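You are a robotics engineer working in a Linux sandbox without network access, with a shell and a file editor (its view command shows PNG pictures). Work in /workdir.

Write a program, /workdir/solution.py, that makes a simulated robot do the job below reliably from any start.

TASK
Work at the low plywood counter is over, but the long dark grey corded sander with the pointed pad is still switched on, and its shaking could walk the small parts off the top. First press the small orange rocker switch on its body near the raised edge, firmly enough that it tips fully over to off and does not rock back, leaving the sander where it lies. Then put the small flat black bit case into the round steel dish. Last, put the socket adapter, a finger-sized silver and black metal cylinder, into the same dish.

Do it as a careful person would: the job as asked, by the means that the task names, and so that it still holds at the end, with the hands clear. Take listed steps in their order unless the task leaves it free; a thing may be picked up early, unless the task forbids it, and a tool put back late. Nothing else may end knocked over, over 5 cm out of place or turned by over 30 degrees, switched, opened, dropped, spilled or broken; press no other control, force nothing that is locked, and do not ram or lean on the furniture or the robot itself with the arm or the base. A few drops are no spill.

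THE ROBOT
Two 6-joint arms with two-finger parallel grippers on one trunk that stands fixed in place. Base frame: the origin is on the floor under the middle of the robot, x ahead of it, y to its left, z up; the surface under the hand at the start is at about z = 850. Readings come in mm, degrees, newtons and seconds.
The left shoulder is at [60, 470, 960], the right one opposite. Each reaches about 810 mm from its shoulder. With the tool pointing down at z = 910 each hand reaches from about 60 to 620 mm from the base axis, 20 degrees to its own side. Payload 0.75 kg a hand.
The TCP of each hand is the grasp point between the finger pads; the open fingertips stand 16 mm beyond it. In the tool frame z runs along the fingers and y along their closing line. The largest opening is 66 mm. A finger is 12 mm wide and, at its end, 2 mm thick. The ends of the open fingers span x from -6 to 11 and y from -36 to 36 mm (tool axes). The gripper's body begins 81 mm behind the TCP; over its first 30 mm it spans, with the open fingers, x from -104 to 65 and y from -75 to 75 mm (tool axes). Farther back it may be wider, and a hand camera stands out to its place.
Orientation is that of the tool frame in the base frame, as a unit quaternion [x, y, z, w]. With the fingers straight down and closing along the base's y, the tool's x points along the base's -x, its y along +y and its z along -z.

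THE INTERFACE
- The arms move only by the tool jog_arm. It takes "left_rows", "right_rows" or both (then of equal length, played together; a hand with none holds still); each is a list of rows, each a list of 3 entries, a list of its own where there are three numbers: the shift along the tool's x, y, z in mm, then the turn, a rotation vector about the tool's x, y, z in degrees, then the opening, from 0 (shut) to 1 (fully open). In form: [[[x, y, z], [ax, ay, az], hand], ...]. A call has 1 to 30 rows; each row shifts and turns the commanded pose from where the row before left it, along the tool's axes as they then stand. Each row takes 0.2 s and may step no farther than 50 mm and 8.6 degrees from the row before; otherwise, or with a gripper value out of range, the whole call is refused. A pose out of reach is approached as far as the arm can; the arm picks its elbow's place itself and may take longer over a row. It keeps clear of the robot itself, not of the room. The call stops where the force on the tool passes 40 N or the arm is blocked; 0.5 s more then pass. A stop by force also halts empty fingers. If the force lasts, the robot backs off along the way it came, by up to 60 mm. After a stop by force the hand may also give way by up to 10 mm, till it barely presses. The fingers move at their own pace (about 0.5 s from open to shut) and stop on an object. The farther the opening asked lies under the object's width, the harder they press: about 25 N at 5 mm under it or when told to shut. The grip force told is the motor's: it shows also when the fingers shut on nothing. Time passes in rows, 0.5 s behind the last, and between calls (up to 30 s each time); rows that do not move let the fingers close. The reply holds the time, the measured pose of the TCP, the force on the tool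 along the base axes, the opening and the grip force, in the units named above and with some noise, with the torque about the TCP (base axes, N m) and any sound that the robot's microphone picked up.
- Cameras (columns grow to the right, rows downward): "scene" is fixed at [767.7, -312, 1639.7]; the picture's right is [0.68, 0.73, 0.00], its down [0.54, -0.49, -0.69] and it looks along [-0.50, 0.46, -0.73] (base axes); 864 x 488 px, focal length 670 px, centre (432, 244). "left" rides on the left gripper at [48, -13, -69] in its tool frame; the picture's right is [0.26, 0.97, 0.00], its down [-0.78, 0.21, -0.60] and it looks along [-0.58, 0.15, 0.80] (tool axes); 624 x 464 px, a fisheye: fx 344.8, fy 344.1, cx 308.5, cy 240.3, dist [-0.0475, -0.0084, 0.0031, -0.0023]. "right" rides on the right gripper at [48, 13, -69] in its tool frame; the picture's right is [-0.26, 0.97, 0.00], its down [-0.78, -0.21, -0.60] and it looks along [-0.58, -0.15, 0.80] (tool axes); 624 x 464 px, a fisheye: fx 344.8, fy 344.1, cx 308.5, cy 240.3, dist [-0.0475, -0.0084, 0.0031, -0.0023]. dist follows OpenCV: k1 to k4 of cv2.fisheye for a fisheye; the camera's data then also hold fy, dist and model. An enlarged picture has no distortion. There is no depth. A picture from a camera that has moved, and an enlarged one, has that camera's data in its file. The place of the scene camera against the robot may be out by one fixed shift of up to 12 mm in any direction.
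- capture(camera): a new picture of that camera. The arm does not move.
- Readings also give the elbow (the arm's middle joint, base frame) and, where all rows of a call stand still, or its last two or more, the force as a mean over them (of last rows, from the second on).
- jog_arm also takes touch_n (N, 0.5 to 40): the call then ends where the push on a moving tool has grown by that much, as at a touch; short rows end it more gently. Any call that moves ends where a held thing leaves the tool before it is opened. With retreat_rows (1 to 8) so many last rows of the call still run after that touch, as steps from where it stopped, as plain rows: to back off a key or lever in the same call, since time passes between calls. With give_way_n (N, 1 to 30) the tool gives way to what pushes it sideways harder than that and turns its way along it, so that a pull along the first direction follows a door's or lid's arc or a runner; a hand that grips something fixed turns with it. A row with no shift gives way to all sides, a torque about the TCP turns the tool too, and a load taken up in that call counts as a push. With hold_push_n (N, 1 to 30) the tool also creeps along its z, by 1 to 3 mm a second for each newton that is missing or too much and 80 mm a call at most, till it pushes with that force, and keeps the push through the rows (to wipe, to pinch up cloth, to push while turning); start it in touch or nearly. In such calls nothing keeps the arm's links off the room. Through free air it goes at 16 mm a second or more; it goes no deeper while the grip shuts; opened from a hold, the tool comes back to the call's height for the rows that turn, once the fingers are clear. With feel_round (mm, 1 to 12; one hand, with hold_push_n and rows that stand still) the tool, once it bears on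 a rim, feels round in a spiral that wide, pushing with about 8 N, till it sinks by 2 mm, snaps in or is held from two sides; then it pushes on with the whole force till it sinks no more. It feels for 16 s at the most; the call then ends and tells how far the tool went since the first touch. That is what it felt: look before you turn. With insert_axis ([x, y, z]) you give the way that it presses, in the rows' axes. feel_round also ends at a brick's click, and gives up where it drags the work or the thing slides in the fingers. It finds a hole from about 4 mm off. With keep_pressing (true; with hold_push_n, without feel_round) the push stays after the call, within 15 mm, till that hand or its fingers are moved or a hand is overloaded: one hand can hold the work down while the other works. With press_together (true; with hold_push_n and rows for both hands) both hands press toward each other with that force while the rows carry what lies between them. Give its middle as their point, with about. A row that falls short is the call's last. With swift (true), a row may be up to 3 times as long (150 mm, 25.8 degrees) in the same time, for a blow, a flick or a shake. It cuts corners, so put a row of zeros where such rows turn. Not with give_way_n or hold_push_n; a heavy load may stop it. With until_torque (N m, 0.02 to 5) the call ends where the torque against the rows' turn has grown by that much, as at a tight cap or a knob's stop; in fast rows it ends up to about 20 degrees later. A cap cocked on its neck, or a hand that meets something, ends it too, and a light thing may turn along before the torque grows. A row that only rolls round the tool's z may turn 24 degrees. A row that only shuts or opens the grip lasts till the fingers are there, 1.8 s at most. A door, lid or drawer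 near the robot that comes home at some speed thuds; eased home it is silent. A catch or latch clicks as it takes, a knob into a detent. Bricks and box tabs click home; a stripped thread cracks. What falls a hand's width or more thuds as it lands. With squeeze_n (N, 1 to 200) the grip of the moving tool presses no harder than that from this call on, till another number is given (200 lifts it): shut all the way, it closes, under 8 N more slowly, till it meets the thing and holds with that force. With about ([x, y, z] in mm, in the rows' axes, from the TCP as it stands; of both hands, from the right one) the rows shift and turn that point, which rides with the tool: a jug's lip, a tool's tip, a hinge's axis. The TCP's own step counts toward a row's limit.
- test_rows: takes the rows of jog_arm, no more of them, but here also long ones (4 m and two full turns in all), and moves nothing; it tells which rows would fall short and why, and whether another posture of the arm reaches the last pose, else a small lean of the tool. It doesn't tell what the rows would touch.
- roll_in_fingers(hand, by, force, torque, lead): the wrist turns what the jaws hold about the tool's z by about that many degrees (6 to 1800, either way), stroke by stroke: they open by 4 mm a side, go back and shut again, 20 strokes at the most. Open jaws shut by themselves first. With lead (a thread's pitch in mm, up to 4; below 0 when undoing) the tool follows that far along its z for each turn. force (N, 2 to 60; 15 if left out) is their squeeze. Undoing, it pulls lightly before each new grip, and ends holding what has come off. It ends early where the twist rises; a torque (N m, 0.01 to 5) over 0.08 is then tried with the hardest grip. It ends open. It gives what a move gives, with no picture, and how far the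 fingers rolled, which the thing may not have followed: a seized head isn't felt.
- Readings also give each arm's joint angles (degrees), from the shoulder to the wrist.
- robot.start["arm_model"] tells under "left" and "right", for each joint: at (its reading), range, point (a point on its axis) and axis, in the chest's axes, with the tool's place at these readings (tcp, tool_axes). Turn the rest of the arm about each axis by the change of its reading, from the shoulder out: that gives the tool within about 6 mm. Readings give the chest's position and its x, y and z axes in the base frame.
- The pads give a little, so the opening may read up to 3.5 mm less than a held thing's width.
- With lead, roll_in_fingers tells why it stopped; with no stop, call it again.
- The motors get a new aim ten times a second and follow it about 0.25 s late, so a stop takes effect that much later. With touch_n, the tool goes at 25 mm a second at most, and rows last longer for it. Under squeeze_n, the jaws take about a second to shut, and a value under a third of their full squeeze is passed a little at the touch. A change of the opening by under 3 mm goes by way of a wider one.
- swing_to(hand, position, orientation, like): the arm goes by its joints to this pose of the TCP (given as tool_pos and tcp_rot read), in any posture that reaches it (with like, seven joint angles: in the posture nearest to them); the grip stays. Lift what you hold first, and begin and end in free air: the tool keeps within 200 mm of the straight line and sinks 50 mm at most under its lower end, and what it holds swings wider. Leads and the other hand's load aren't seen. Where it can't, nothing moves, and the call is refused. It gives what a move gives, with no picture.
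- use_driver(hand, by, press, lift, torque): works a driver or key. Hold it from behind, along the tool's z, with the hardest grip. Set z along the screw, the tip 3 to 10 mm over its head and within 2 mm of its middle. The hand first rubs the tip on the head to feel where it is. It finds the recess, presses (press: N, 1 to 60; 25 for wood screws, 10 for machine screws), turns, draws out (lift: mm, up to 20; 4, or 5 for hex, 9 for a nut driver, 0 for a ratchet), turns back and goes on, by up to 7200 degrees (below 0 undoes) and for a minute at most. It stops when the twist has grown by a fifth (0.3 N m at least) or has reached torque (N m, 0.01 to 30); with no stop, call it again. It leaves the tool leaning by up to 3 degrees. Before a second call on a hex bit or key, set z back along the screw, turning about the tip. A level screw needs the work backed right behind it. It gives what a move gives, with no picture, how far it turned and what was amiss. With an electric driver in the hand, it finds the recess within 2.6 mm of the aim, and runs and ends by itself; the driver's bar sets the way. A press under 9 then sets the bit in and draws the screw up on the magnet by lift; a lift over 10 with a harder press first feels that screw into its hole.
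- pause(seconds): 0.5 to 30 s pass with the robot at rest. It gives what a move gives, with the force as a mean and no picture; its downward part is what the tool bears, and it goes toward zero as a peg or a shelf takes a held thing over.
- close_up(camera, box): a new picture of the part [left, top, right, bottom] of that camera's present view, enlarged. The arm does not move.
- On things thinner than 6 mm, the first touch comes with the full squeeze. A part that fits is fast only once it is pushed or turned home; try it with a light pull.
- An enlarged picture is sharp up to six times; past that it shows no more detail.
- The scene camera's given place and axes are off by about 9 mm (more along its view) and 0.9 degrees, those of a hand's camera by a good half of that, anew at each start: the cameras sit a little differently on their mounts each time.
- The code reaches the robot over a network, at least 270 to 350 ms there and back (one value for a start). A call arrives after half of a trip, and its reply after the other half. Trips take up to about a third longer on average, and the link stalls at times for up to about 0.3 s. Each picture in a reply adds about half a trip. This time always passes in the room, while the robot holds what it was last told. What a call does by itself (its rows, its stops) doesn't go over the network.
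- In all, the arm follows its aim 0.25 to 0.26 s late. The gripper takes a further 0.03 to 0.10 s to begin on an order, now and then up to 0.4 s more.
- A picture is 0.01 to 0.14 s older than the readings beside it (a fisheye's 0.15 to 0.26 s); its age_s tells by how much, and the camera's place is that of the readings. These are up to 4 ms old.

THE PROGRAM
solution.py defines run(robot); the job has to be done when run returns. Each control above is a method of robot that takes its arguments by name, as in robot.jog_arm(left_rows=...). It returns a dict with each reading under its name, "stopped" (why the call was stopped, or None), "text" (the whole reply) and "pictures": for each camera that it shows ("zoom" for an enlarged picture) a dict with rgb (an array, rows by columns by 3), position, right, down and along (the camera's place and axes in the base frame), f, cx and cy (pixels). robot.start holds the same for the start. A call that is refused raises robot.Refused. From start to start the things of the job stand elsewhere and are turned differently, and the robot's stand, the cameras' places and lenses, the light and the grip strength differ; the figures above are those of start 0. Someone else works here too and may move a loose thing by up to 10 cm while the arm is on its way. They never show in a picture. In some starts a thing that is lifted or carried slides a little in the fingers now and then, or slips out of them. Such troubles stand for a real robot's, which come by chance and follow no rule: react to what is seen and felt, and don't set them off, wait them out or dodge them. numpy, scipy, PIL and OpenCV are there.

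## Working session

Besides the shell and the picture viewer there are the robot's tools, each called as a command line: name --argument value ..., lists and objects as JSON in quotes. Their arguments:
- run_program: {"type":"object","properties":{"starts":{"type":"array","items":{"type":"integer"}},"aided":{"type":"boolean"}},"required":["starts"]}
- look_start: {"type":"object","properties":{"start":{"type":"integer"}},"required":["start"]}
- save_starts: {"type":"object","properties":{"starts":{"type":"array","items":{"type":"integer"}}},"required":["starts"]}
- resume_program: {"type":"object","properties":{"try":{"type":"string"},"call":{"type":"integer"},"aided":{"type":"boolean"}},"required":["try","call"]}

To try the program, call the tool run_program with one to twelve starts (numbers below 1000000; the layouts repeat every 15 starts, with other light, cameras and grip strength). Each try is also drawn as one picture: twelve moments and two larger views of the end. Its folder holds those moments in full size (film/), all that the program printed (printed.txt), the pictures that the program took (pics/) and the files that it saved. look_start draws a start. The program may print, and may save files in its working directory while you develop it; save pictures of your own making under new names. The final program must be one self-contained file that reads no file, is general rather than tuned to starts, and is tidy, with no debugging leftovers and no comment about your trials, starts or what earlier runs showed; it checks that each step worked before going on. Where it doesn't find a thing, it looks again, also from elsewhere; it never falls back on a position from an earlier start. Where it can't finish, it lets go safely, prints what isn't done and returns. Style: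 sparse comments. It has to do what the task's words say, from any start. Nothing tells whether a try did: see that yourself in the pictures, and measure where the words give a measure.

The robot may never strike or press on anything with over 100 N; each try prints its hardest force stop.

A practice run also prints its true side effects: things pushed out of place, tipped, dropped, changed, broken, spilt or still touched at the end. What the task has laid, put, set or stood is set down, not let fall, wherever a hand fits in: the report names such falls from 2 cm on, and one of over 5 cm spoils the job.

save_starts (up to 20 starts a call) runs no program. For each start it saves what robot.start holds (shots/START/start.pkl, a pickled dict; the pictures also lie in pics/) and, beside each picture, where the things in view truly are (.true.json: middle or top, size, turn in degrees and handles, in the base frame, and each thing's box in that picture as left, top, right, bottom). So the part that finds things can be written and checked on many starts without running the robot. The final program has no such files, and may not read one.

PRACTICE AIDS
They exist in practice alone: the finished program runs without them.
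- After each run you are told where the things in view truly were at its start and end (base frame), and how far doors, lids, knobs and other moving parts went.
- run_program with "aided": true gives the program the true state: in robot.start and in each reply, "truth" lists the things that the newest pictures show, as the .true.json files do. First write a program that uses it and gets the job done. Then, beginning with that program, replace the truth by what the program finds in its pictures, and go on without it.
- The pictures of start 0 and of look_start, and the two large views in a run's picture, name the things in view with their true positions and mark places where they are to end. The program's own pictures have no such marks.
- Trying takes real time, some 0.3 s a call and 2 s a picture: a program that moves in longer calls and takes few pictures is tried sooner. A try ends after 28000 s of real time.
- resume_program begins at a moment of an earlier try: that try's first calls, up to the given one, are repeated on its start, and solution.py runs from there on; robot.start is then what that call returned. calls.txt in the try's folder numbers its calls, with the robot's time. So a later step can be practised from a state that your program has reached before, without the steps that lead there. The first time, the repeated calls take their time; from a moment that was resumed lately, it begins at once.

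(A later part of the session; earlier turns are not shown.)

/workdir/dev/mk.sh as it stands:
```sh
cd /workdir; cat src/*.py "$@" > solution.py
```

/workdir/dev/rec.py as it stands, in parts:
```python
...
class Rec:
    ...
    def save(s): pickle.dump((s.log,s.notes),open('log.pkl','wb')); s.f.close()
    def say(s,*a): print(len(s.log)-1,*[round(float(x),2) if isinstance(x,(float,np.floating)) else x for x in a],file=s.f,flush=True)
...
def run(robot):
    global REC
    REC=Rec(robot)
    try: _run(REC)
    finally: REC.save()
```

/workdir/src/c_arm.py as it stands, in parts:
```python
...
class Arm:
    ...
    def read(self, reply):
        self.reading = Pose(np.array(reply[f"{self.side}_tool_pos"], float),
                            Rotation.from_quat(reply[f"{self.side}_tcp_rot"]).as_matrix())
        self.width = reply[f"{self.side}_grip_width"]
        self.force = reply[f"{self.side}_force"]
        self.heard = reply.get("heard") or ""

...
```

run_program --starts '[8,0,11,7]' --aided true

```text
start 8: the program crashed; ended at 5 s after 1 calls; force stops 0; side effects: none; picture: runs/008_start8/film.png
truly, at the start (base frame, mm): detail sander switch middle [531.0, 170.0, 899.0], turned to 30.0 degrees (shut 0.0, open 30.0); bit case middle [526.0, -60.0, 858.0], turned -96.0 degrees; steel parts dish middle [306.0, 57.0, 871.0], turned 63.0 degrees; socket adapter middle [346.0, -235.0, 861.0], turned -24.0 degrees; detail sander middle [500.0, 165.0, 883.0], turned -90.0 degrees; digital level power button middle [550.0, -373.0, 906.0], slid to -0.0 (shut 0.0, open 4.0)
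truly, at the end (base frame, mm): detail sander switch middle [531.0, 170.0, 899.0], turned to 30.0 degrees (shut 0.0, open 30.0); bit case middle [526.0, -60.0, 858.0], turned -96.0 degrees; steel parts dish middle [306.0, 57.0, 871.0], turned 63.0 degrees; socket adapter middle [346.0, -235.0, 861.0], turned -24.0 degrees; digital level middle [550.0, -450.0, 875.0], turned -90.0 degrees; digital level power button middle [550.0, -373.0, 906.0], slid to -0.0 (shut 0.0, open 4.0); pine cleat middle [520.0, -760.0, 869.0], turned -90.0 degrees; laser measure measure button middle [625.0, -386.0, 884.0], slid to -0.0 (shut 0.0, open 4.0); laser measure middle [625.0, -400.0, 864.0], turned -90.0 degrees; laser measure power button middle [625.0, -362.0, 884.0], slid to -0.0 (shut 0.0, open 4.0); old batten middle [610.0, -760.0, 869.0], turned -90.0 degrees
truly, parts that move: detail sander switch turns from 0 (shut) to 30 (open) degrees: 30 at the start, 30 to 30 on the way, 30 at the end; digital level power button slides from 0 (shut) to 4 (open) mm: -0 at the start, -0 to -0 on the way, -0 at the end; laser measure measure button slides from 0 (shut) to 4 (open) mm: -0 at the start, -0 to -0 on the way, -0 at the end; laser measure power button slides from 0 (shut) to 4 (open) mm: -0 at the start, -0 to -0 on the way, -0 at the end
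Traceback (most recent call last):
  File "solution.py", line 1062, in run
    try: _run(REC)
         ~~~~^^^^^
  File "solution.py", line 1022, in run
    if not job.persist(step, 4):
           ~~~~~~~~~~~^^^^^^^^^
  File "solution.py", line 1005, in persist
    step()
    ~~~~^^
  File "solution.py", line 755, in switch_off
    self.hover(arm, SANDER, downward(sander.yaw + 90))
    ~~~~~~~~~~^^^^^^^^^^^^^^^^^^^^^^^^^^^^^^^^^^^^^^^^
  File "solution.py", line 724, in hover
    self.take_turn(arm).travel(arm.viewpoint(place.pos, rot, 130, 50 if thing is DISH else 30))
    ~~~~~~~~~~~~~~^^^^^
  File "solution.py", line 668, in take_turn
    other.park()
    ~~~~~~~~~~^^
  File "solution.py", line 601, in park
    self.travel(Pose(self.shoulder * [1, 1.1, 1] + [240, 0, 100], downward(0)))
    ~~~~~~~~~~~^^^^^^^^^^^^^^^^^^^^^^^^^^^^^^^^^^^^^^^^^^^^^^^^^^^^^^^^^^^^^^^^
  File "solution.py", line 595, in travel
    self.settle(self.eased(goal + UP * max(TRAVEL_HEIGHT - goal.pos[2], 0)), 12.0, 25.0)
    ~~~~~~~~~~~^^^^^^^^^^^^^^^^^^^^^^^^^^^^^^^^^^^^^^^^^^^^^^^^^^^^^^^^^^^^^^^^^^^^^^^^^
  File "solution.py", line 573, in settle
    self.move(goal, step)
    ~~~~~~~~~^^^^^^^^^^^^
  File "solution.py", line 1055, in move
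    o=s.reply; ex=[l for l in o['text'].split('\n') if not l.startswith(('t:','left_','right_','chest','left joints','right joints','heard'))]
      ^^^^^^^
AttributeError: 'Arm' object has no attribute 'reply'

start 0: the program crashed; ended at 6 s after 1 calls; force stops 0; side effects: none; picture: runs/008_start0/film.png
truly, at the start (base frame, mm): detail sander switch middle [531.0, 220.0, 899.0], turned to 30.0 degrees (shut 0.0, open 30.0); bit case middle [383.0, -48.0, 858.0], turned 164.0 degrees; steel parts dish middle [344.0, 142.0, 871.0], turned 107.0 degrees; socket adapter middle [214.0, -97.0, 861.0], turned -98.0 degrees; detail sander middle [500.0, 215.0, 883.0], turned -90.0 degrees; laser measure power button middle [570.0, -266.0, 884.0], slid to -0.0 (shut 0.0, open 4.0); laser measure measure button middle [570.0, -290.0, 884.0], slid to -0.0 (shut 0.0, open 4.0); digital level middle [495.0, -354.0, 875.0], turned -90.0 degrees; laser measure middle [570.0, -304.0, 864.0], turned -90.0 degrees
truly, at the end (base frame, mm): detail sander switch middle [531.0, 220.0, 899.0], turned to 30.0 degrees (shut 0.0, open 30.0); bit case middle [383.0, -48.0, 858.0], turned 164.0 degrees; steel parts dish middle [344.0, 142.0, 871.0], turned 107.0 degrees; socket adapter middle [214.0, -97.0, 861.0], turned -98.0 degrees; digital level middle [495.0, -354.0, 875.0], turned -90.0 degrees; pine cleat first screw middle [520.0, -675.0, 900.0], slid to 0.0 (shut 0.0, open 20.0); detail sander middle [500.0, 215.0, 883.0], turned -90.0 degrees; pine cleat middle [520.0, -710.0, 869.0], turned -90.0 degrees; laser measure middle [570.0, -304.0, 864.0], turned -90.0 degrees; old batten middle [610.0, -710.0, 869.0], turned -90.0 degrees
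truly, parts that move: detail sander switch turns from 0 (shut) to 30 (open) degrees: 30 at the start, 30 to 30 on the way, 30 at the end; laser measure power button slides from 0 (shut) to 4 (open) mm: -0 at the start, -0 to -0 on the way, -0 at the end; laser measure measure button slides from 0 (shut) to 4 (open) mm: -0 at the start, -0 to -0 on the way, -0 at the end; pine cleat first screw slides from 0 (shut) to 20 (open) mm: 0 at the start, 0 to 0 on the way, 0 at the end
Traceback (most recent call last):
  File "solution.py", line 1062, in run
    try: _run(REC)
         ~~~~^^^^^
  File "solution.py", line 1022, in run
    if not job.persist(step, 4):
           ~~~~~~~~~~~^^^^^^^^^
  File "solution.py", line 1005, in persist
    step()
    ~~~~^^
  File "solution.py", line 755, in switch_off
    self.hover(arm, SANDER, downward(sander.yaw + 90))
    ~~~~~~~~~~^^^^^^^^^^^^^^^^^^^^^^^^^^^^^^^^^^^^^^^^
  File "solution.py", line 724, in hover
    self.take_turn(arm).travel(arm.viewpoint(place.pos, rot, 130, 50 if thing is DISH else 30))
    ~~~~~~~~~~~~~~^^^^^
  File "solution.py", line 668, in take_turn
    other.park()
    ~~~~~~~~~~^^
  File "solution.py", line 601, in park
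    self.travel(Pose(self.shoulder * [1, 1.1, 1] + [240, 0, 100], downward(0)))
    ~~~~~~~~~~~^^^^^^^^^^^^^^^^^^^^^^^^^^^^^^^^^^^^^^^^^^^^^^^^^^^^^^^^^^^^^^^^
  File "solution.py", line 595, in travel
    self.settle(self.eased(goal + UP * max(TRAVEL_HEIGHT - goal.pos[2], 0)), 12.0, 25.0)
    ~~~~~~~~~~~^^^^^^^^^^^^^^^^^^^^^^^^^^^^^^^^^^^^^^^^^^^^^^^^^^^^^^^^^^^^^^^^^^^^^^^^^
  File "solution.py", line 573, in settle
    self.move(goal, step)
    ~~~~~~~~~^^^^^^^^^^^^
  File "solution.py", line 1055, in move
    o=s.reply; ex=[l for l in o['text'].split('\n') if not l.startswith(('t:','left_','right_','chest','left joints','right joints','heard'))]
      ^^^^^^^
AttributeError: 'Arm' object has no attribute 'reply'

start 11: the program crashed; ended at 5 s after 1 calls; force stops 0; side effects: none; picture: runs/008_start11/film.png
truly, at the start (base frame, mm): detail sander switch middle [531.0, 170.0, 899.0], turned to 30.0 degrees (shut 0.0, open 30.0); bit case middle [427.0, -191.0, 858.0], turned 33.0 degrees; steel parts dish middle [341.0, -11.0, 871.0], turned 45.0 degrees; socket adapter middle [380.0, -282.0, 861.0], turned -48.0 degrees; digital level power button middle [527.0, -373.0, 906.0], slid to -0.0 (shut 0.0, open 4.0); laser measure power button middle [602.0, -362.0, 884.0], slid to -0.0 (shut 0.0, open 4.0); laser measure measure button middle [602.0, -386.0, 884.0], slid to -0.0 (shut 0.0, open 4.0); digital level middle [527.0, -450.0, 875.0], turned -90.0 degrees; detail sander middle [500.0, 165.0, 883.0], turned -90.0 degrees; laser measure middle [602.0, -400.0, 864.0], turned -90.0 degrees
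truly, at the end (base frame, mm): detail sander switch middle [531.0, 170.0, 899.0], turned to 30.0 degrees (shut 0.0, open 30.0); bit case middle [427.0, -191.0, 858.0], turned 33.0 degrees; steel parts dish middle [341.0, -11.0, 871.0], turned 45.0 degrees; socket adapter middle [380.0, -282.0, 861.0], turned -48.0 degrees; digital level middle [527.0, -450.0, 875.0], turned -90.0 degrees; digital level power button middle [527.0, -373.0, 906.0], slid to -0.0 (shut 0.0, open 4.0); pine cleat first screw middle [520.0, -725.0, 900.0], slid to 0.0 (shut 0.0, open 20.0); pine cleat middle [520.0, -760.0, 869.0], turned -90.0 degrees; laser measure middle [602.0, -400.0, 864.0], turned -90.0 degrees; old batten middle [610.0, -760.0, 869.0], turned -90.0 degrees; moisture meter middle [682.0, -407.0, 863.0], turned -90.0 degrees
truly, parts that move: detail sander switch turns from 0 (shut) to 30 (open) degrees: 30 at the start, 30 to 30 on the way, 30 at the end; digital level power button slides from 0 (shut) to 4 (open) mm: -0 at the start, -0 to -0 on the way, -0 at the end; laser measure power button slides from 0 (shut) to 4 (open) mm: -0 at the start, -0 to -0 on the way, -0 at the end; laser measure measure button slides from 0 (shut) to 4 (open) mm: -0 at the start, -0 to -0 on the way, -0 at the end; pine cleat first screw slides from 0 (shut) to 20 (open) mm: 0 at the start, 0 to 0 on the way, 0 at the end; pine cleat second screw slides from 0 (shut) to 20 (open) mm: 0 at the start, 0 to 0 on the way, 0 at the end
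Traceback (most recent call last):
  File "solution.py", line 1062, in run
    try: _run(REC)
         ~~~~^^^^^
  File "solution.py", line 1022, in run
    if not job.persist(step, 4):
           ~~~~~~~~~~~^^^^^^^^^
  File "solution.py", line 1005, in persist
    step()
    ~~~~^^
  File "solution.py", line 755, in switch_off
    self.hover(arm, SANDER, downward(sander.yaw + 90))
    ~~~~~~~~~~^^^^^^^^^^^^^^^^^^^^^^^^^^^^^^^^^^^^^^^^
  File "solution.py", line 724, in hover
    self.take_turn(arm).travel(arm.viewpoint(place.pos, rot, 130, 50 if thing is DISH else 30))
    ~~~~~~~~~~~~~~^^^^^
  File "solution.py", line 668, in take_turn
    other.park()
    ~~~~~~~~~~^^
  File "solution.py", line 601, in park
    self.travel(Pose(self.shoulder * [1, 1.1, 1] + [240, 0, 100], downward(0)))
    ~~~~~~~~~~~^^^^^^^^^^^^^^^^^^^^^^^^^^^^^^^^^^^^^^^^^^^^^^^^^^^^^^^^^^^^^^^^
  File "solution.py", line 595, in travel
    self.settle(self.eased(goal + UP * max(TRAVEL_HEIGHT - goal.pos[2], 0)), 12.0, 25.0)
    ~~~~~~~~~~~^^^^^^^^^^^^^^^^^^^^^^^^^^^^^^^^^^^^^^^^^^^^^^^^^^^^^^^^^^^^^^^^^^^^^^^^^
  File "solution.py", line 573, in settle
    self.move(goal, step)
    ~~~~~~~~~^^^^^^^^^^^^
  File "solution.py", line 1055, in move
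    o=s.reply; ex=[l for l in o['text'].split('\n') if not l.startswith(('t:','left_','right_','chest','left joints','right joints','heard'))]
      ^^^^^^^
AttributeError: 'Arm' object has no attribute 'reply'

start 7: the program crashed; ended at 5 s after 1 calls; force stops 0; side effects: none; picture: runs/008_start7/film.png
truly, at the start (base frame, mm): detail sander switch middle [580.0, 220.0, 899.0], turned to 30.0 degrees (shut 0.0, open 30.0); bit case middle [528.0, -136.0, 858.0], turned 175.0 degrees; steel parts dish middle [356.0, 193.0, 871.0], turned -27.0 degrees; socket adapter middle [277.0, -40.0, 861.0], turned -149.0 degrees; detail sander middle [550.0, 215.0, 883.0], turned -90.0 degrees; digital level power button middle [592.0, -323.0, 906.0], slid to -0.0 (shut 0.0, open 4.0)
truly, at the end (base frame, mm): detail sander switch middle [580.0, 220.0, 899.0], turned to 30.0 degrees (shut 0.0, open 30.0); bit case middle [528.0, -136.0, 858.0], turned 175.0 degrees; steel parts dish middle [356.0, 193.0, 871.0], turned -27.0 degrees; socket adapter middle [277.0, -40.0, 861.0], turned -149.0 degrees; detail sander middle [550.0, 215.0, 883.0], turned -90.0 degrees; pine cleat first screw middle [570.0, -675.0, 900.0], slid to 0.0 (shut 0.0, open 20.0); digital level middle [592.0, -400.0, 875.0], turned -90.0 degrees; pine cleat middle [570.0, -710.0, 869.0], turned -90.0 degrees; pine cleat second screw middle [570.0, -745.0, 900.0], slid to 0.0 (shut 0.0, open 20.0); digital level power button middle [592.0, -323.0, 906.0], slid to -0.0 (shut 0.0, open 4.0); laser measure measure button middle [667.0, -336.0, 884.0], slid to -0.0 (shut 0.0, open 4.0); old batten middle [660.0, -710.0, 869.0], turned -90.0 degrees
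truly, parts that move: detail sander switch turns from 0 (shut) to 30 (open) degrees: 30 at the start, 30 to 30 on the way, 30 at the end; digital level power button slides from 0 (shut) to 4 (open) mm: -0 at the start, -0 to -0 on the way, -0 at the end; pine cleat first screw slides from 0 (shut) to 20 (open) mm: 0 at the start, 0 to 0 on the way, 0 at the end; pine cleat second screw slides from 0 (shut) to 20 (open) mm: 0 at the start, 0 to 0 on the way, 0 at the end; laser measure measure button slides from 0 (shut) to 4 (open) mm: -0 at the start, -0 to -0 on the way, -0 at the end
Traceback (most recent call last):
  File "solution.py", line 1062, in run
    try: _run(REC)
         ~~~~^^^^^
  File "solution.py", line 1022, in run
    if not job.persist(step, 4):
           ~~~~~~~~~~~^^^^^^^^^
  File "solution.py", line 1005, in persist
    step()
    ~~~~^^
  File "solution.py", line 755, in switch_off
    self.hover(arm, SANDER, downward(sander.yaw + 90))
    ~~~~~~~~~~^^^^^^^^^^^^^^^^^^^^^^^^^^^^^^^^^^^^^^^^
  File "solution.py", line 724, in hover
    self.take_turn(arm).travel(arm.viewpoint(place.pos, rot, 130, 50 if thing is DISH else 30))
    ~~~~~~~~~~~~~~^^^^^
  File "solution.py", line 668, in take_turn
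    other.park()
    ~~~~~~~~~~^^
  File "solution.py", line 601, in park
    self.travel(Pose(self.shoulder * [1, 1.1, 1] + [240, 0, 100], downward(0)))
    ~~~~~~~~~~~^^^^^^^^^^^^^^^^^^^^^^^^^^^^^^^^^^^^^^^^^^^^^^^^^^^^^^^^^^^^^^^^
  File "solution.py", line 595, in travel
    self.settle(self.eased(goal + UP * max(TRAVEL_HEIGHT - goal.pos[2], 0)), 12.0, 25.0)
    ~~~~~~~~~~~^^^^^^^^^^^^^^^^^^^^^^^^^^^^^^^^^^^^^^^^^^^^^^^^^^^^^^^^^^^^^^^^^^^^^^^^^
  File "solution.py", line 573, in settle
    self.move(goal, step)
    ~~~~~~~~~^^^^^^^^^^^^
  File "solution.py", line 1055, in move
    o=s.reply; ex=[l for l in o['text'].split('\n') if not l.startswith(('t:','left_','right_','chest','left joints','right joints','heard'))]
      ^^^^^^^
AttributeError: 'Arm' object has no attribute 'reply'
```

```bash
cd /workdir; sed -i 's/o=s.reply; ex/o=s.robot.log[-1][2]; ex/; s/np.array(o\[s.side+._force.\])/np.array(s.force)/' dev/rec.py; python3 - <<'E'
s=open('dev/rec.py').read()
s=s.replace("    finally: REC.save()","    except Exception as e:\n        import traceback; REC.say('CRASH',traceback.format_exc()); raise SystemExit(repr(e))\n    finally: REC.save()")
open('dev/rec.py','w').write(s)
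E
sh dev/mk.sh dev/rec.py
```

```text
(no output)
```

run_program --starts '[7]' --aided true

```text
start 7: the program ran to its end; ended at 218 s after 128 calls; force stops 0; side effects: none; picture: runs/009_start7/film.png
truly, at the start (base frame, mm): detail sander switch middle [580.0, 220.0, 899.0], turned to 30.0 degrees (shut 0.0, open 30.0); bit case middle [528.0, -136.0, 858.0], turned 175.0 degrees; steel parts dish middle [356.0, 193.0, 871.0], turned -27.0 degrees; socket adapter middle [277.0, -40.0, 861.0], turned -149.0 degrees; detail sander middle [550.0, 215.0, 883.0], turned -90.0 degrees; digital level power button middle [592.0, -323.0, 906.0], slid to -0.0 (shut 0.0, open 4.0)
truly, at the end (base frame, mm): detail sander switch middle [583.0, 220.0, 894.0], turned to -0.0 degrees (shut 0.0, open 30.0); bit case middle [341.0, 199.0, 872.0], turned -115.0 degrees; steel parts dish middle [356.0, 193.0, 871.0], turned -27.0 degrees; socket adapter middle [380.0, 180.0, 874.0], turned 63.0 degrees; pine cleat first screw middle [570.0, -675.0, 900.0], slid to 0.0 (shut 0.0, open 20.0); digital level middle [592.0, -400.0, 875.0], turned -90.0 degrees; pine cleat middle [570.0, -710.0, 869.0], turned -90.0 degrees; pine cleat second screw middle [570.0, -745.0, 900.0], slid to 0.0 (shut 0.0, open 20.0); digital level power button middle [592.0, -323.0, 906.0], slid to -0.0 (shut 0.0, open 4.0); detail sander middle [550.0, 215.0, 883.0], turned -90.0 degrees; laser measure measure button middle [667.0, -336.0, 884.0], slid to -0.0 (shut 0.0, open 4.0)
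truly, parts that move: detail sander switch turns from 0 (shut) to 30 (open) degrees: 30 at the start, -0 to 30 on the way, -0 at the end; digital level power button slides from 0 (shut) to 4 (open) mm: -0 at the start, -0 to -0 on the way, -0 at the end; pine cleat first screw slides from 0 (shut) to 20 (open) mm: 0 at the start, 0 to 0 on the way, 0 at the end; pine cleat second screw slides from 0 (shut) to 20 (open) mm: 0 at the start, 0 to 0 on the way, 0 at the end; laser measure measure button slides from 0 (shut) to 4 (open) mm: -0 at the start, -0 to -0 on the way, -0 at the end; laser measure power button slides from 0 (shut) to 4 (open) mm: -0 at the start, -0 to -0 on the way, -0 at the end; moisture meter power button slides from 0 (shut) to 4 (open) mm: -0 at the start, -0 to -0 on the way, -0 at the end; screw gun direction switch slides from -4 (shut) to 4 (open) mm: 0 at the start, 0 to 0 on the way, 0 at the end
Setback: the bit case has moved
Done.
```

```bash
cd /workdir; grep -v ' tip \|mount\|TRUE' runs/009_start7/trace.txt
```

```text
0 # spot sander [540.7 213.3 883.5] -91.37 0.64
0 # spot bit case [ 512.7 -141.5  858. ] -5.8 1.0
0 # spot dish [344.1 196.2 871. ] -2.38 0.67
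0 # spot socket adapter [259.1 -38.6 861. ] -147.35 0.43
0 # spot socket adapter [ 554.3 -327.3  861. ] -118.29 0.13
0 # spot socket adapter [284.8 -23.1 861. ] 28.4 0.0
0 # spot socket adapter [ 521.1 -128.9  861. ] 170.51 0.0
3 # sight sander [548.6 208.  878.5] -89.7 0.78 0.84 [ 0.2  1.3 -0. ]
4 # rocker 41.0 [574.1 219.1 883.4] 1.0
6 # rocker 41.0 [574.  219.9 882.4] 0.99
8 # rocker 41.0 [574.  221.8 885.2] 0.97
8 # tilt left [ 1.6 -0.1  0.5] [574.8 223.3 885.1]
11 # rocker 41.0 [574.8 222.5 886.7] 0.93
15    EVENT click None
21 # rocker 41.0 [576.  222.1 881.6] 0.96
21 # rocker 11.0 [572.9 222.1 888.5] 0.97
22 # costs [inf inf]
24 # relay [350.  20. 850.] 79.91 546.53
24 # relay costs [inf 7.3]
26 # sight bit case [ 521.7 -139.6  851.8] -5.47 1.0 1.0 [-1.  -1.6  0. ]
26 # hold right 5.0 90.0
28 # sight bit case [ 508.1 -197.9  855.3] -2.49 1.0 0.82 [-1. -3.  0.]
28 # SETBACK the bit case has moved
29 # costs [inf inf]
31 # relay [350.  20. 850.] 79.91 546.53
31 # relay costs [inf 7.3]
33 # sight bit case [ 505.  -194.5  852.9] -2.19 1.0 1.0 [-1.3 -1.7  0. ]
33 # hold right 5.0 90.0
36 # sight bit case [ 508.9 -197.3  855.5] -2.67 1.0 1.0 [-1.7 -2.   0. ]
36 # tilt right [-3.1 -1.5 -0.5] [ 512.  -199.4  856.8]
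38 # sight bit case [ 512.4 -197.8  857.4] -3.28 1.0 1.0 [ 0.4  0.9 -0. ]
47 # held [ 2.5 -0.   9.3] [ 2.6  0.7 10.1] 1.0 0.8 [ 0.2  0.7 -0. ]
51 # borne True [-0.   0.4  1.3]
53 # costs [ 0. inf]
56 # sight dish [354.6 193.8 869.9] -1.33 0.82 0.87 [ 0.1  0.1 -0. ]
56 # tilt left [1.6 0.1 0.5] [354.3 194.  869.8]
56 # inside bit case False [20. 30.  1.] 128.0 0.29
56 # inside socket adapter False [-7. 24.  4.] -72.0 0.21
58 # sight bit case [344.3  30.3 855.8] 65.08 0.99 1.0 [-1.2 -0.2  0. ]
58 # hold left 0.0 -90.0
62 # sight bit case [345.7  30.  855.8] 65.37 1.0 1.0 [ 0.1 -0.6  0. ]
62 # tilt left [ 2.2 -0.6  0.6] [346.8  29.7 855.8]
64 # sight bit case [346.4  29.8 856.1] 65.58 1.0 1.0 [-0.   0.2  0. ]
73 # held [ 5.9 -0.1 10.4] [ 6.  -2.  11.4] 0.91 0.74 [-0.8  0.3  0. ]
77 # sight dish [355.6 193.7 870.4] -0.16 1.0 0.48 [-0.4  0.3  0. ]
84 # borne True [ 1.  -0.1 -0.3]
88 # sight dish [357.5 193.9 869.6] -0.6 0.8 0.89 [ 1.   0.9 -0. ]
88 # tilt left [2.3 0.7 0.6] [355.1 196.5 868.5]
88 # inside bit case True [-11.   5.   1.] 64.0 0.61
88 # inside socket adapter False [-47.  27.   4.] -120.0 0.26
90 # spot socket adapter [259.7 -39.2 861. ] -149.54 0.37
90 # costs [0.2 inf]
92 # sight dish [355.8 196.  868.3] -1.95 0.81 0.87 [-0.   0.3  0. ]
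92 # tilt left [2.1 0.9 0.6] [355.1 195.9 868.2]
92 # inside bit case True [-11.   5.   1.] 64.0 0.61
92 # inside socket adapter False [-48.  24.   4.] -116.0 0.25
94 # sight socket adapter [278.  -33.4 859.9] -147.86 0.72 1.0 [ 1.5 -2.4  0. ]
94 # hold left 0.0 -90.0
97 # sight socket adapter [276.9 -36.2 861.6] -147.16 0.76 1.0 [ 1.3 -3.6  0. ]
97 # tilt left [ 1.3 -0.5 -0.1] [276.7 -38.1 861.5]
102 # sight socket adapter [276.7 -38.3 861.5] -147.6 0.78 1.0 [ 2. -3.  0.]
112 # held [11.4 -0.   7.5] [11.4 -0.8  7. ] 0.87 0.62 [ 0.8 -1.3  0. ]
117 # sight dish [354.6 192.1 869.9] -1.79 0.72 0.4 [-0.4 -0.4  0. ]
123 # borne True [0.2 1.  1.4]
127 # sight dish [355.4 191.8 869.5] -1.18 0.81 0.88 [ 1.3  0.4 -0. ]
127 # tilt left [ 2.   0.7 -0.1] [354.5 195.4 868.5]
127 # inside bit case True [-13.   6.   1.] 68.0 0.52
127 # inside socket adapter True [ 24. -13.   4.] 64.0 0.58
```

run_program --starts '[8,11,2,13]' --aided true

```text
start 8: the program ran to its end; ended at 156 s after 93 calls; force stops 0; side effects: none; picture: runs/010_start8/film.png
truly, at the start (base frame, mm): detail sander switch middle [531.0, 170.0, 899.0], turned to 30.0 degrees (shut 0.0, open 30.0); bit case middle [526.0, -60.0, 858.0], turned -96.0 degrees; steel parts dish middle [306.0, 57.0, 871.0], turned 63.0 degrees; socket adapter middle [346.0, -235.0, 861.0], turned -24.0 degrees; detail sander middle [500.0, 165.0, 883.0], turned -90.0 degrees; digital level power button middle [550.0, -373.0, 906.0], slid to -0.0 (shut 0.0, open 4.0)
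truly, at the end (base frame, mm): detail sander switch middle [533.0, 170.0, 894.0], turned to -0.0 degrees (shut 0.0, open 30.0); bit case middle [293.0, 67.0, 872.0], turned -114.0 degrees; steel parts dish middle [306.0, 57.0, 871.0], turned 63.0 degrees; socket adapter middle [330.0, 44.0, 874.0], turned 65.0 degrees; digital level middle [550.0, -450.0, 875.0], turned -90.0 degrees; digital level power button middle [550.0, -373.0, 906.0], slid to -0.0 (shut 0.0, open 4.0); pine cleat middle [520.0, -760.0, 869.0], turned -90.0 degrees; laser measure measure button middle [625.0, -386.0, 884.0], slid to -0.0 (shut 0.0, open 4.0); laser measure middle [625.0, -400.0, 864.0], turned -90.0 degrees; laser measure power button middle [625.0, -362.0, 884.0], slid to -0.0 (shut 0.0, open 4.0); old batten middle [610.0, -760.0, 869.0], turned -90.0 degrees; detail sander middle [500.0, 165.0, 883.0], turned -90.0 degrees
truly, parts that move: detail sander switch turns from 0 (shut) to 30 (open) degrees: 30 at the start, -0 to 30 on the way, -0 at the end; digital level power button slides from 0 (shut) to 4 (open) mm: -0 at the start, -0 to -0 on the way, -0 at the end; laser measure measure button slides from 0 (shut) to 4 (open) mm: -0 at the start, -0 to -0 on the way, -0 at the end; laser measure power button slides from 0 (shut) to 4 (open) mm: -0 at the start, -0 to -0 on the way, -0 at the end; moisture meter power button slides from 0 (shut) to 4 (open) mm: -0 at the start, -0 to -0 on the way, -0 at the end; screw gun direction switch slides from -4 (shut) to 4 (open) mm: 0 at the start, 0 to 0 on the way, 0 at the end; screw gun chuck turns from 0 (shut) to 360 (open) degrees: 0 at the start, 0 to 0 on the way, 0 at the end
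Done.

start 11: the program ran to its end; ended at 152 s after 88 calls; force stops 0; side effects: none; picture: runs/010_start11/film.png
truly, at the start (base frame, mm): detail sander switch middle [531.0, 170.0, 899.0], turned to 30.0 degrees (shut 0.0, open 30.0); bit case middle [427.0, -191.0, 858.0], turned 33.0 degrees; steel parts dish middle [341.0, -11.0, 871.0], turned 45.0 degrees; socket adapter middle [380.0, -282.0, 861.0], turned -48.0 degrees; digital level power button middle [527.0, -373.0, 906.0], slid to -0.0 (shut 0.0, open 4.0); laser measure power button middle [602.0, -362.0, 884.0], slid to -0.0 (shut 0.0, open 4.0); laser measure measure button middle [602.0, -386.0, 884.0], slid to -0.0 (shut 0.0, open 4.0); digital level middle [527.0, -450.0, 875.0], turned -90.0 degrees; detail sander middle [500.0, 165.0, 883.0], turned -90.0 degrees; laser measure middle [602.0, -400.0, 864.0], turned -90.0 degrees
truly, at the end (base frame, mm): detail sander switch middle [533.0, 170.0, 894.0], turned to -0.0 degrees (shut 0.0, open 30.0); bit case middle [357.0, 1.0, 872.0], turned 125.0 degrees; steel parts dish middle [341.0, -11.0, 871.0], turned 45.0 degrees; socket adapter middle [315.0, -30.0, 874.0], turned 125.0 degrees; digital level middle [527.0, -450.0, 875.0], turned -90.0 degrees; digital level power button middle [527.0, -373.0, 906.0], slid to -0.0 (shut 0.0, open 4.0); pine cleat middle [520.0, -760.0, 869.0], turned -90.0 degrees; laser measure measure button middle [602.0, -386.0, 884.0], slid to -0.0 (shut 0.0, open 4.0); laser measure middle [602.0, -400.0, 864.0], turned -90.0 degrees; old batten middle [610.0, -760.0, 869.0], turned -90.0 degrees; detail sander middle [500.0, 165.0, 883.0], turned -90.0 degrees
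truly, parts that move: detail sander switch turns from 0 (shut) to 30 (open) degrees: 30 at the start, 0 to 30 on the way, -0 at the end; digital level power button slides from 0 (shut) to 4 (open) mm: -0 at the start, -0 to -0 on the way, -0 at the end; laser measure power button slides from 0 (shut) to 4 (open) mm: -0 at the start, -0 to -0 on the way, -0 at the end; laser measure measure button slides from 0 (shut) to 4 (open) mm: -0 at the start, -0 to -0 on the way, -0 at the end; pine cleat first screw slides from 0 (shut) to 20 (open) mm: 0 at the start, 0 to 0 on the way, 0 at the end; pine cleat second screw slides from 0 (shut) to 20 (open) mm: 0 at the start, 0 to 0 on the way, 0 at the end; moisture meter power button slides from 0 (shut) to 4 (open) mm: -0 at the start, -0 to -0 on the way, -0 at the end; screw gun direction switch slides from -4 (shut) to 4 (open) mm: 0 at the start, 0 to 0 on the way, 0 at the end
Done.

start 2: the program ran to its end; ended at 156 s after 91 calls; force stops 0; side effects: none; picture: runs/010_start2/film.png
truly, at the start (base frame, mm): detail sander switch middle [530.0, 270.0, 899.0], turned to 30.0 degrees (shut 0.0, open 30.0); bit case middle [546.0, 58.0, 858.0], turned -180.0 degrees; steel parts dish middle [337.0, 171.0, 871.0], turned -40.0 degrees; socket adapter middle [406.0, -20.0, 861.0], turned -15.0 degrees; detail sander middle [500.0, 265.0, 883.0], turned -90.0 degrees; digital level power button middle [495.0, -234.0, 906.0], slid to -0.0 (shut 0.0, open 4.0); laser measure power button middle [570.0, -222.0, 884.0], slid to -0.0 (shut 0.0, open 4.0); digital level middle [495.0, -311.0, 875.0], turned -90.0 degrees; laser measure measure button middle [570.0, -246.0, 884.0], slid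 to -0.0 (shut 0.0, open 4.0); laser measure middle [570.0, -260.0, 864.0], turned -90.0 degrees
truly, at the end (base frame, mm): detail sander switch middle [533.0, 270.0, 894.0], turned to -0.0 degrees (shut 0.0, open 30.0); bit case middle [321.0, 175.0, 872.0], turned 67.0 degrees; steel parts dish middle [336.0, 171.0, 871.0], turned -39.0 degrees; socket adapter middle [368.0, 159.0, 874.0], turned -111.0 degrees; pine cleat first screw middle [520.0, -625.0, 900.0], slid to 0.0 (shut 0.0, open 20.0); pine cleat middle [520.0, -660.0, 869.0], turned -90.0 degrees; pine cleat second screw middle [520.0, -695.0, 900.0], slid to 0.0 (shut 0.0, open 20.0); digital level middle [495.0, -311.0, 875.0], turned -90.0 degrees; detail sander middle [500.0, 265.0, 883.0], turned -90.0 degrees; digital level power button middle [495.0, -234.0, 906.0], slid to -0.0 (shut 0.0, open 4.0); old batten middle [610.0, -660.0, 869.0], turned -90.0 degrees; laser measure middle [570.0, -260.0, 864.0], turned -90.0 degrees; laser measure measure button middle [570.0, -246.0, 884.0], slid to -0.0 (shut 0.0, open 4.0); laser measure power button middle [570.0, -222.0, 884.0], slid to -0.0 (shut 0.0, open 4.0)
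truly, parts that move: detail sander switch turns from 0 (shut) to 30 (open) degrees: 30 at the start, -0 to 30 on the way, -0 at the end; digital level power button slides from 0 (shut) to 4 (open) mm: -0 at the start, -0 to -0 on the way, -0 at the end; laser measure power button slides from 0 (shut) to 4 (open) mm: -0 at the start, -0 to -0 on the way, -0 at the end; laser measure measure button slides from 0 (shut) to 4 (open) mm: -0 at the start, -0 to -0 on the way, -0 at the end; moisture meter power button slides from 0 (shut) to 4 (open) mm: -0 at the start, -0 to -0 on the way, -0 at the end; screw gun direction switch slides from -4 (shut) to 4 (open) mm: 0 at the start, 0 to 0 on the way, 0 at the end; pine cleat first screw slides from 0 (shut) to 20 (open) mm: 0 at the start, 0 to 0 on the way, 0 at the end; pine cleat second screw slides from 0 (shut) to 20 (open) mm: 0 at the start, 0 to 0 on the way, 0 at the end
Done.

start 13: the program ran to its end; ended at 278 s after 169 calls; force stops 0; side effects: none; picture: runs/010_start13/film.png
truly, at the start (base frame, mm): detail sander switch middle [530.0, 270.0, 899.0], turned to 30.0 degrees (shut 0.0, open 30.0); bit case middle [384.0, -147.0, 858.0], turned -147.0 degrees; steel parts dish middle [277.0, 158.0, 871.0], turned 152.0 degrees; socket adapter middle [297.0, -165.0, 861.0], turned -98.0 degrees; detail sander middle [500.0, 265.0, 883.0], turned -90.0 degrees
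truly, at the end (base frame, mm): detail sander switch middle [533.0, 270.0, 894.0], turned to -0.0 degrees (shut 0.0, open 30.0); bit case middle [264.0, 164.0, 872.0], turned -105.0 degrees; steel parts dish middle [277.0, 157.0, 871.0], turned 152.0 degrees; socket adapter middle [309.0, 152.0, 874.0], turned -105.0 degrees; digital level middle [495.0, -426.0, 875.0], turned -90.0 degrees; pine cleat first screw middle [520.0, -625.0, 900.0], slid to 0.0 (shut 0.0, open 20.0); digital level power button middle [495.0, -349.0, 906.0], slid to -0.0 (shut 0.0, open 4.0); pine cleat middle [520.0, -660.0, 869.0], turned -90.0 degrees; pine cleat second screw middle [520.0, -695.0, 900.0], slid to 0.0 (shut 0.0, open 20.0); laser measure measure button middle [570.0, -362.0, 884.0], slid to -0.0 (shut 0.0, open 4.0); detail sander middle [500.0, 265.0, 883.0], turned -90.0 degrees; laser measure middle [570.0, -376.0, 864.0], turned -90.0 degrees; laser measure power button middle [570.0, -338.0, 884.0], slid to -0.0 (shut 0.0, open 4.0); old batten middle [610.0, -660.0, 869.0], turned -90.0 degrees; moisture meter middle [650.0, -382.0, 863.0], turned -90.0 degrees; moisture meter power button middle [650.0, -334.0, 882.0], slid to -0.0 (shut 0.0, open 4.0)
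truly, parts that move: detail sander switch turns from 0 (shut) to 30 (open) degrees: 30 at the start, 0 to 30 on the way, -0 at the end; pine cleat second screw slides from 0 (shut) to 20 (open) mm: 0 at the start, 0 to 0 on the way, 0 at the end; moisture meter power button slides from 0 (shut) to 4 (open) mm: -0 at the start, -0 to -0 on the way, -0 at the end; digital level power button slides from 0 (shut) to 4 (open) mm: -0 at the start, -0 to -0 on the way, -0 at the end; laser measure power button slides from 0 (shut) to 4 (open) mm: -0 at the start, -0 to -0 on the way, -0 at the end; laser measure measure button slides from 0 (shut) to 4 (open) mm: -0 at the start, -0 to -0 on the way, -0 at the end; screw gun direction switch slides from -4 (shut) to 4 (open) mm: 0 at the start, 0 to 0 on the way, 0 at the end; pine cleat first screw slides from 0 (shut) to 20 (open) mm: 0 at the start, 0 to 0 on the way, 0 at the end
Setback: the right arm was stopped: stopped in row 4 (right hand): the held thing left the tool; the commanded pose is now the measured one
Done.
```

```bash
cd /workdir; for s in 8 11 2 13; do echo == $s; grep 'SETBACK\|EVENT\|hold\|borne\|CRASH\|inside.*True\|held' runs/010_start$s/trace.txt; done
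```

```text
== 8
20    EVENT click None
33 # hold right 20.0 90.0
46 # held [ 4.3 -0.3  9.6] [ 3.5 -2.1 11.2] 0.99 0.77 [-1.2 -1.4  0. ]
59 # borne True [2.  2.3 1.8]
63 # inside bit case True [-14.  10.   1.] 64.0 0.58
64 # inside bit case True [-14.  10.   1.] 64.0 0.57
66 # hold right 5.0 90.0
79 # held [-5.1  0.6  9.3] [-4.  -0.5 11.2] 0.86 0.63 [ 0.2 -0.   0. ]
88 # borne True [ 0.6  0.3 -3.5]
92 # inside bit case True [-11.  14.   1.] 64.0 0.61
92 # inside socket adapter True [ 25. -13.   4.] 64.0 0.59
== 11
19    EVENT click None
31 # hold right 0.0 90.0
43 # held [ 5.  -0.2  8.9] [ 4.2 -0.7 10.8] 1.0 0.78 [ 0.5  1.3 -0. ]
52 # borne True [0.  0.5 0. ]
56 # inside bit case True [13.  9.  1.] 120.0 0.51
57 # inside bit case True [13.  9.  1.] 120.0 0.51
59 # hold right 0.0 90.0
72 # held [-4.6  0.1  7.7] [-2.9  0.4  9.3] 0.83 0.57 [ 1.9  2.  -0. ]
83 # borne True [ 0.3  0.4 -2.2]
87 # inside bit case True [17. 11.  1.] 120.0 0.54
87 # inside socket adapter True [-28. -18.   4.] 120.0 0.45
== 2
14    EVENT click None
24 # hold left 25.0 90.0
37 # held [ 1.7  0.6 12.6] [ 2.2 -1.5 13.4] 1.0 0.77 [ 0.4  0.3 -0. ]
54 # borne True [-0.5 -1.6  1. ]
58 # inside bit case True [-14.   4.   1.] 68.0 0.52
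59 # inside bit case True [-14.   4.   1.] 68.0 0.52
61 # hold left 10.0 90.0
74 # held [-6.3 -0.2  9. ] [-5.6 -0.1 12. ] 0.99 0.73 [-0.   0.2  0. ]
86 # borne True [-0.2 -0.3 -0.1]
90 # inside bit case True [-14.   3.   1.] 68.0 0.52
90 # inside socket adapter True [ 32. -13.   4.] -112.0 0.67
== 13
20    EVENT click None
33 # hold right 30.0 90.0
46 # held [-0.  -0.1 11.7] [ 1.1  0.4 12.7] 1.0 0.72 [-0.3  0.7  0. ]
47    EVENT None stopped in row 4 (right hand): the held thing left the tool; the commanded pose is now the measured one
47 r tip [ 384.1 -149.2  916.1] e [-1.5  0.6  3.4] lead [0. 0.] F [-0. -0. -2.] w 0.0 ['stopped in row 4 (right hand): the held thing left the tool; the commanded pose is now the measured one']
47 # SETBACK the right arm was stopped: stopped in row 4 (right hand): the held thing left the tool; the commanded pose is now the measured one
52 # hold right 0.0 90.0
64 # held [ 3.4 -0.4  9.8] [ 4.1  0.6 11. ] 1.0 0.79 [-0.8  0.7  0. ]
71 # borne True [ 0.4 -0.7  0.9]
78 # hold left 0.0 -90.0
95 # held [1.1 0.4 8.2] [-0.1 -0.7 10.1] 1.0 0.8 [-1.1 -0.2  0. ]
103 # borne True [1.  2.3 2.2]
107 # inside bit case True [-11.   7.   1.] 72.0 0.65
111 # hold right 0.0 -90.0
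124 # held [12.4  0.2  2.4] [10.4  1.1 10.1] 0.89 0.62 [ 1.2 -0.   0. ]
128 # borne True [-0.6  1.   8.2]
133 # inside bit case True [-12.   7.   1.] 72.0 0.63
135 # hold left 0.0 90.0
157 # held [-3.8  0.9  7.7] [-5.  -0.7  9.4] 0.87 0.78 [-0.7 -0.4  0. ]
164 # borne True [2.  1.3 0.9]
168 # inside bit case True [-12.   7.   1.] 72.0 0.71
168 # inside socket adapter True [31. -6.  4.] -108.0 0.6
```

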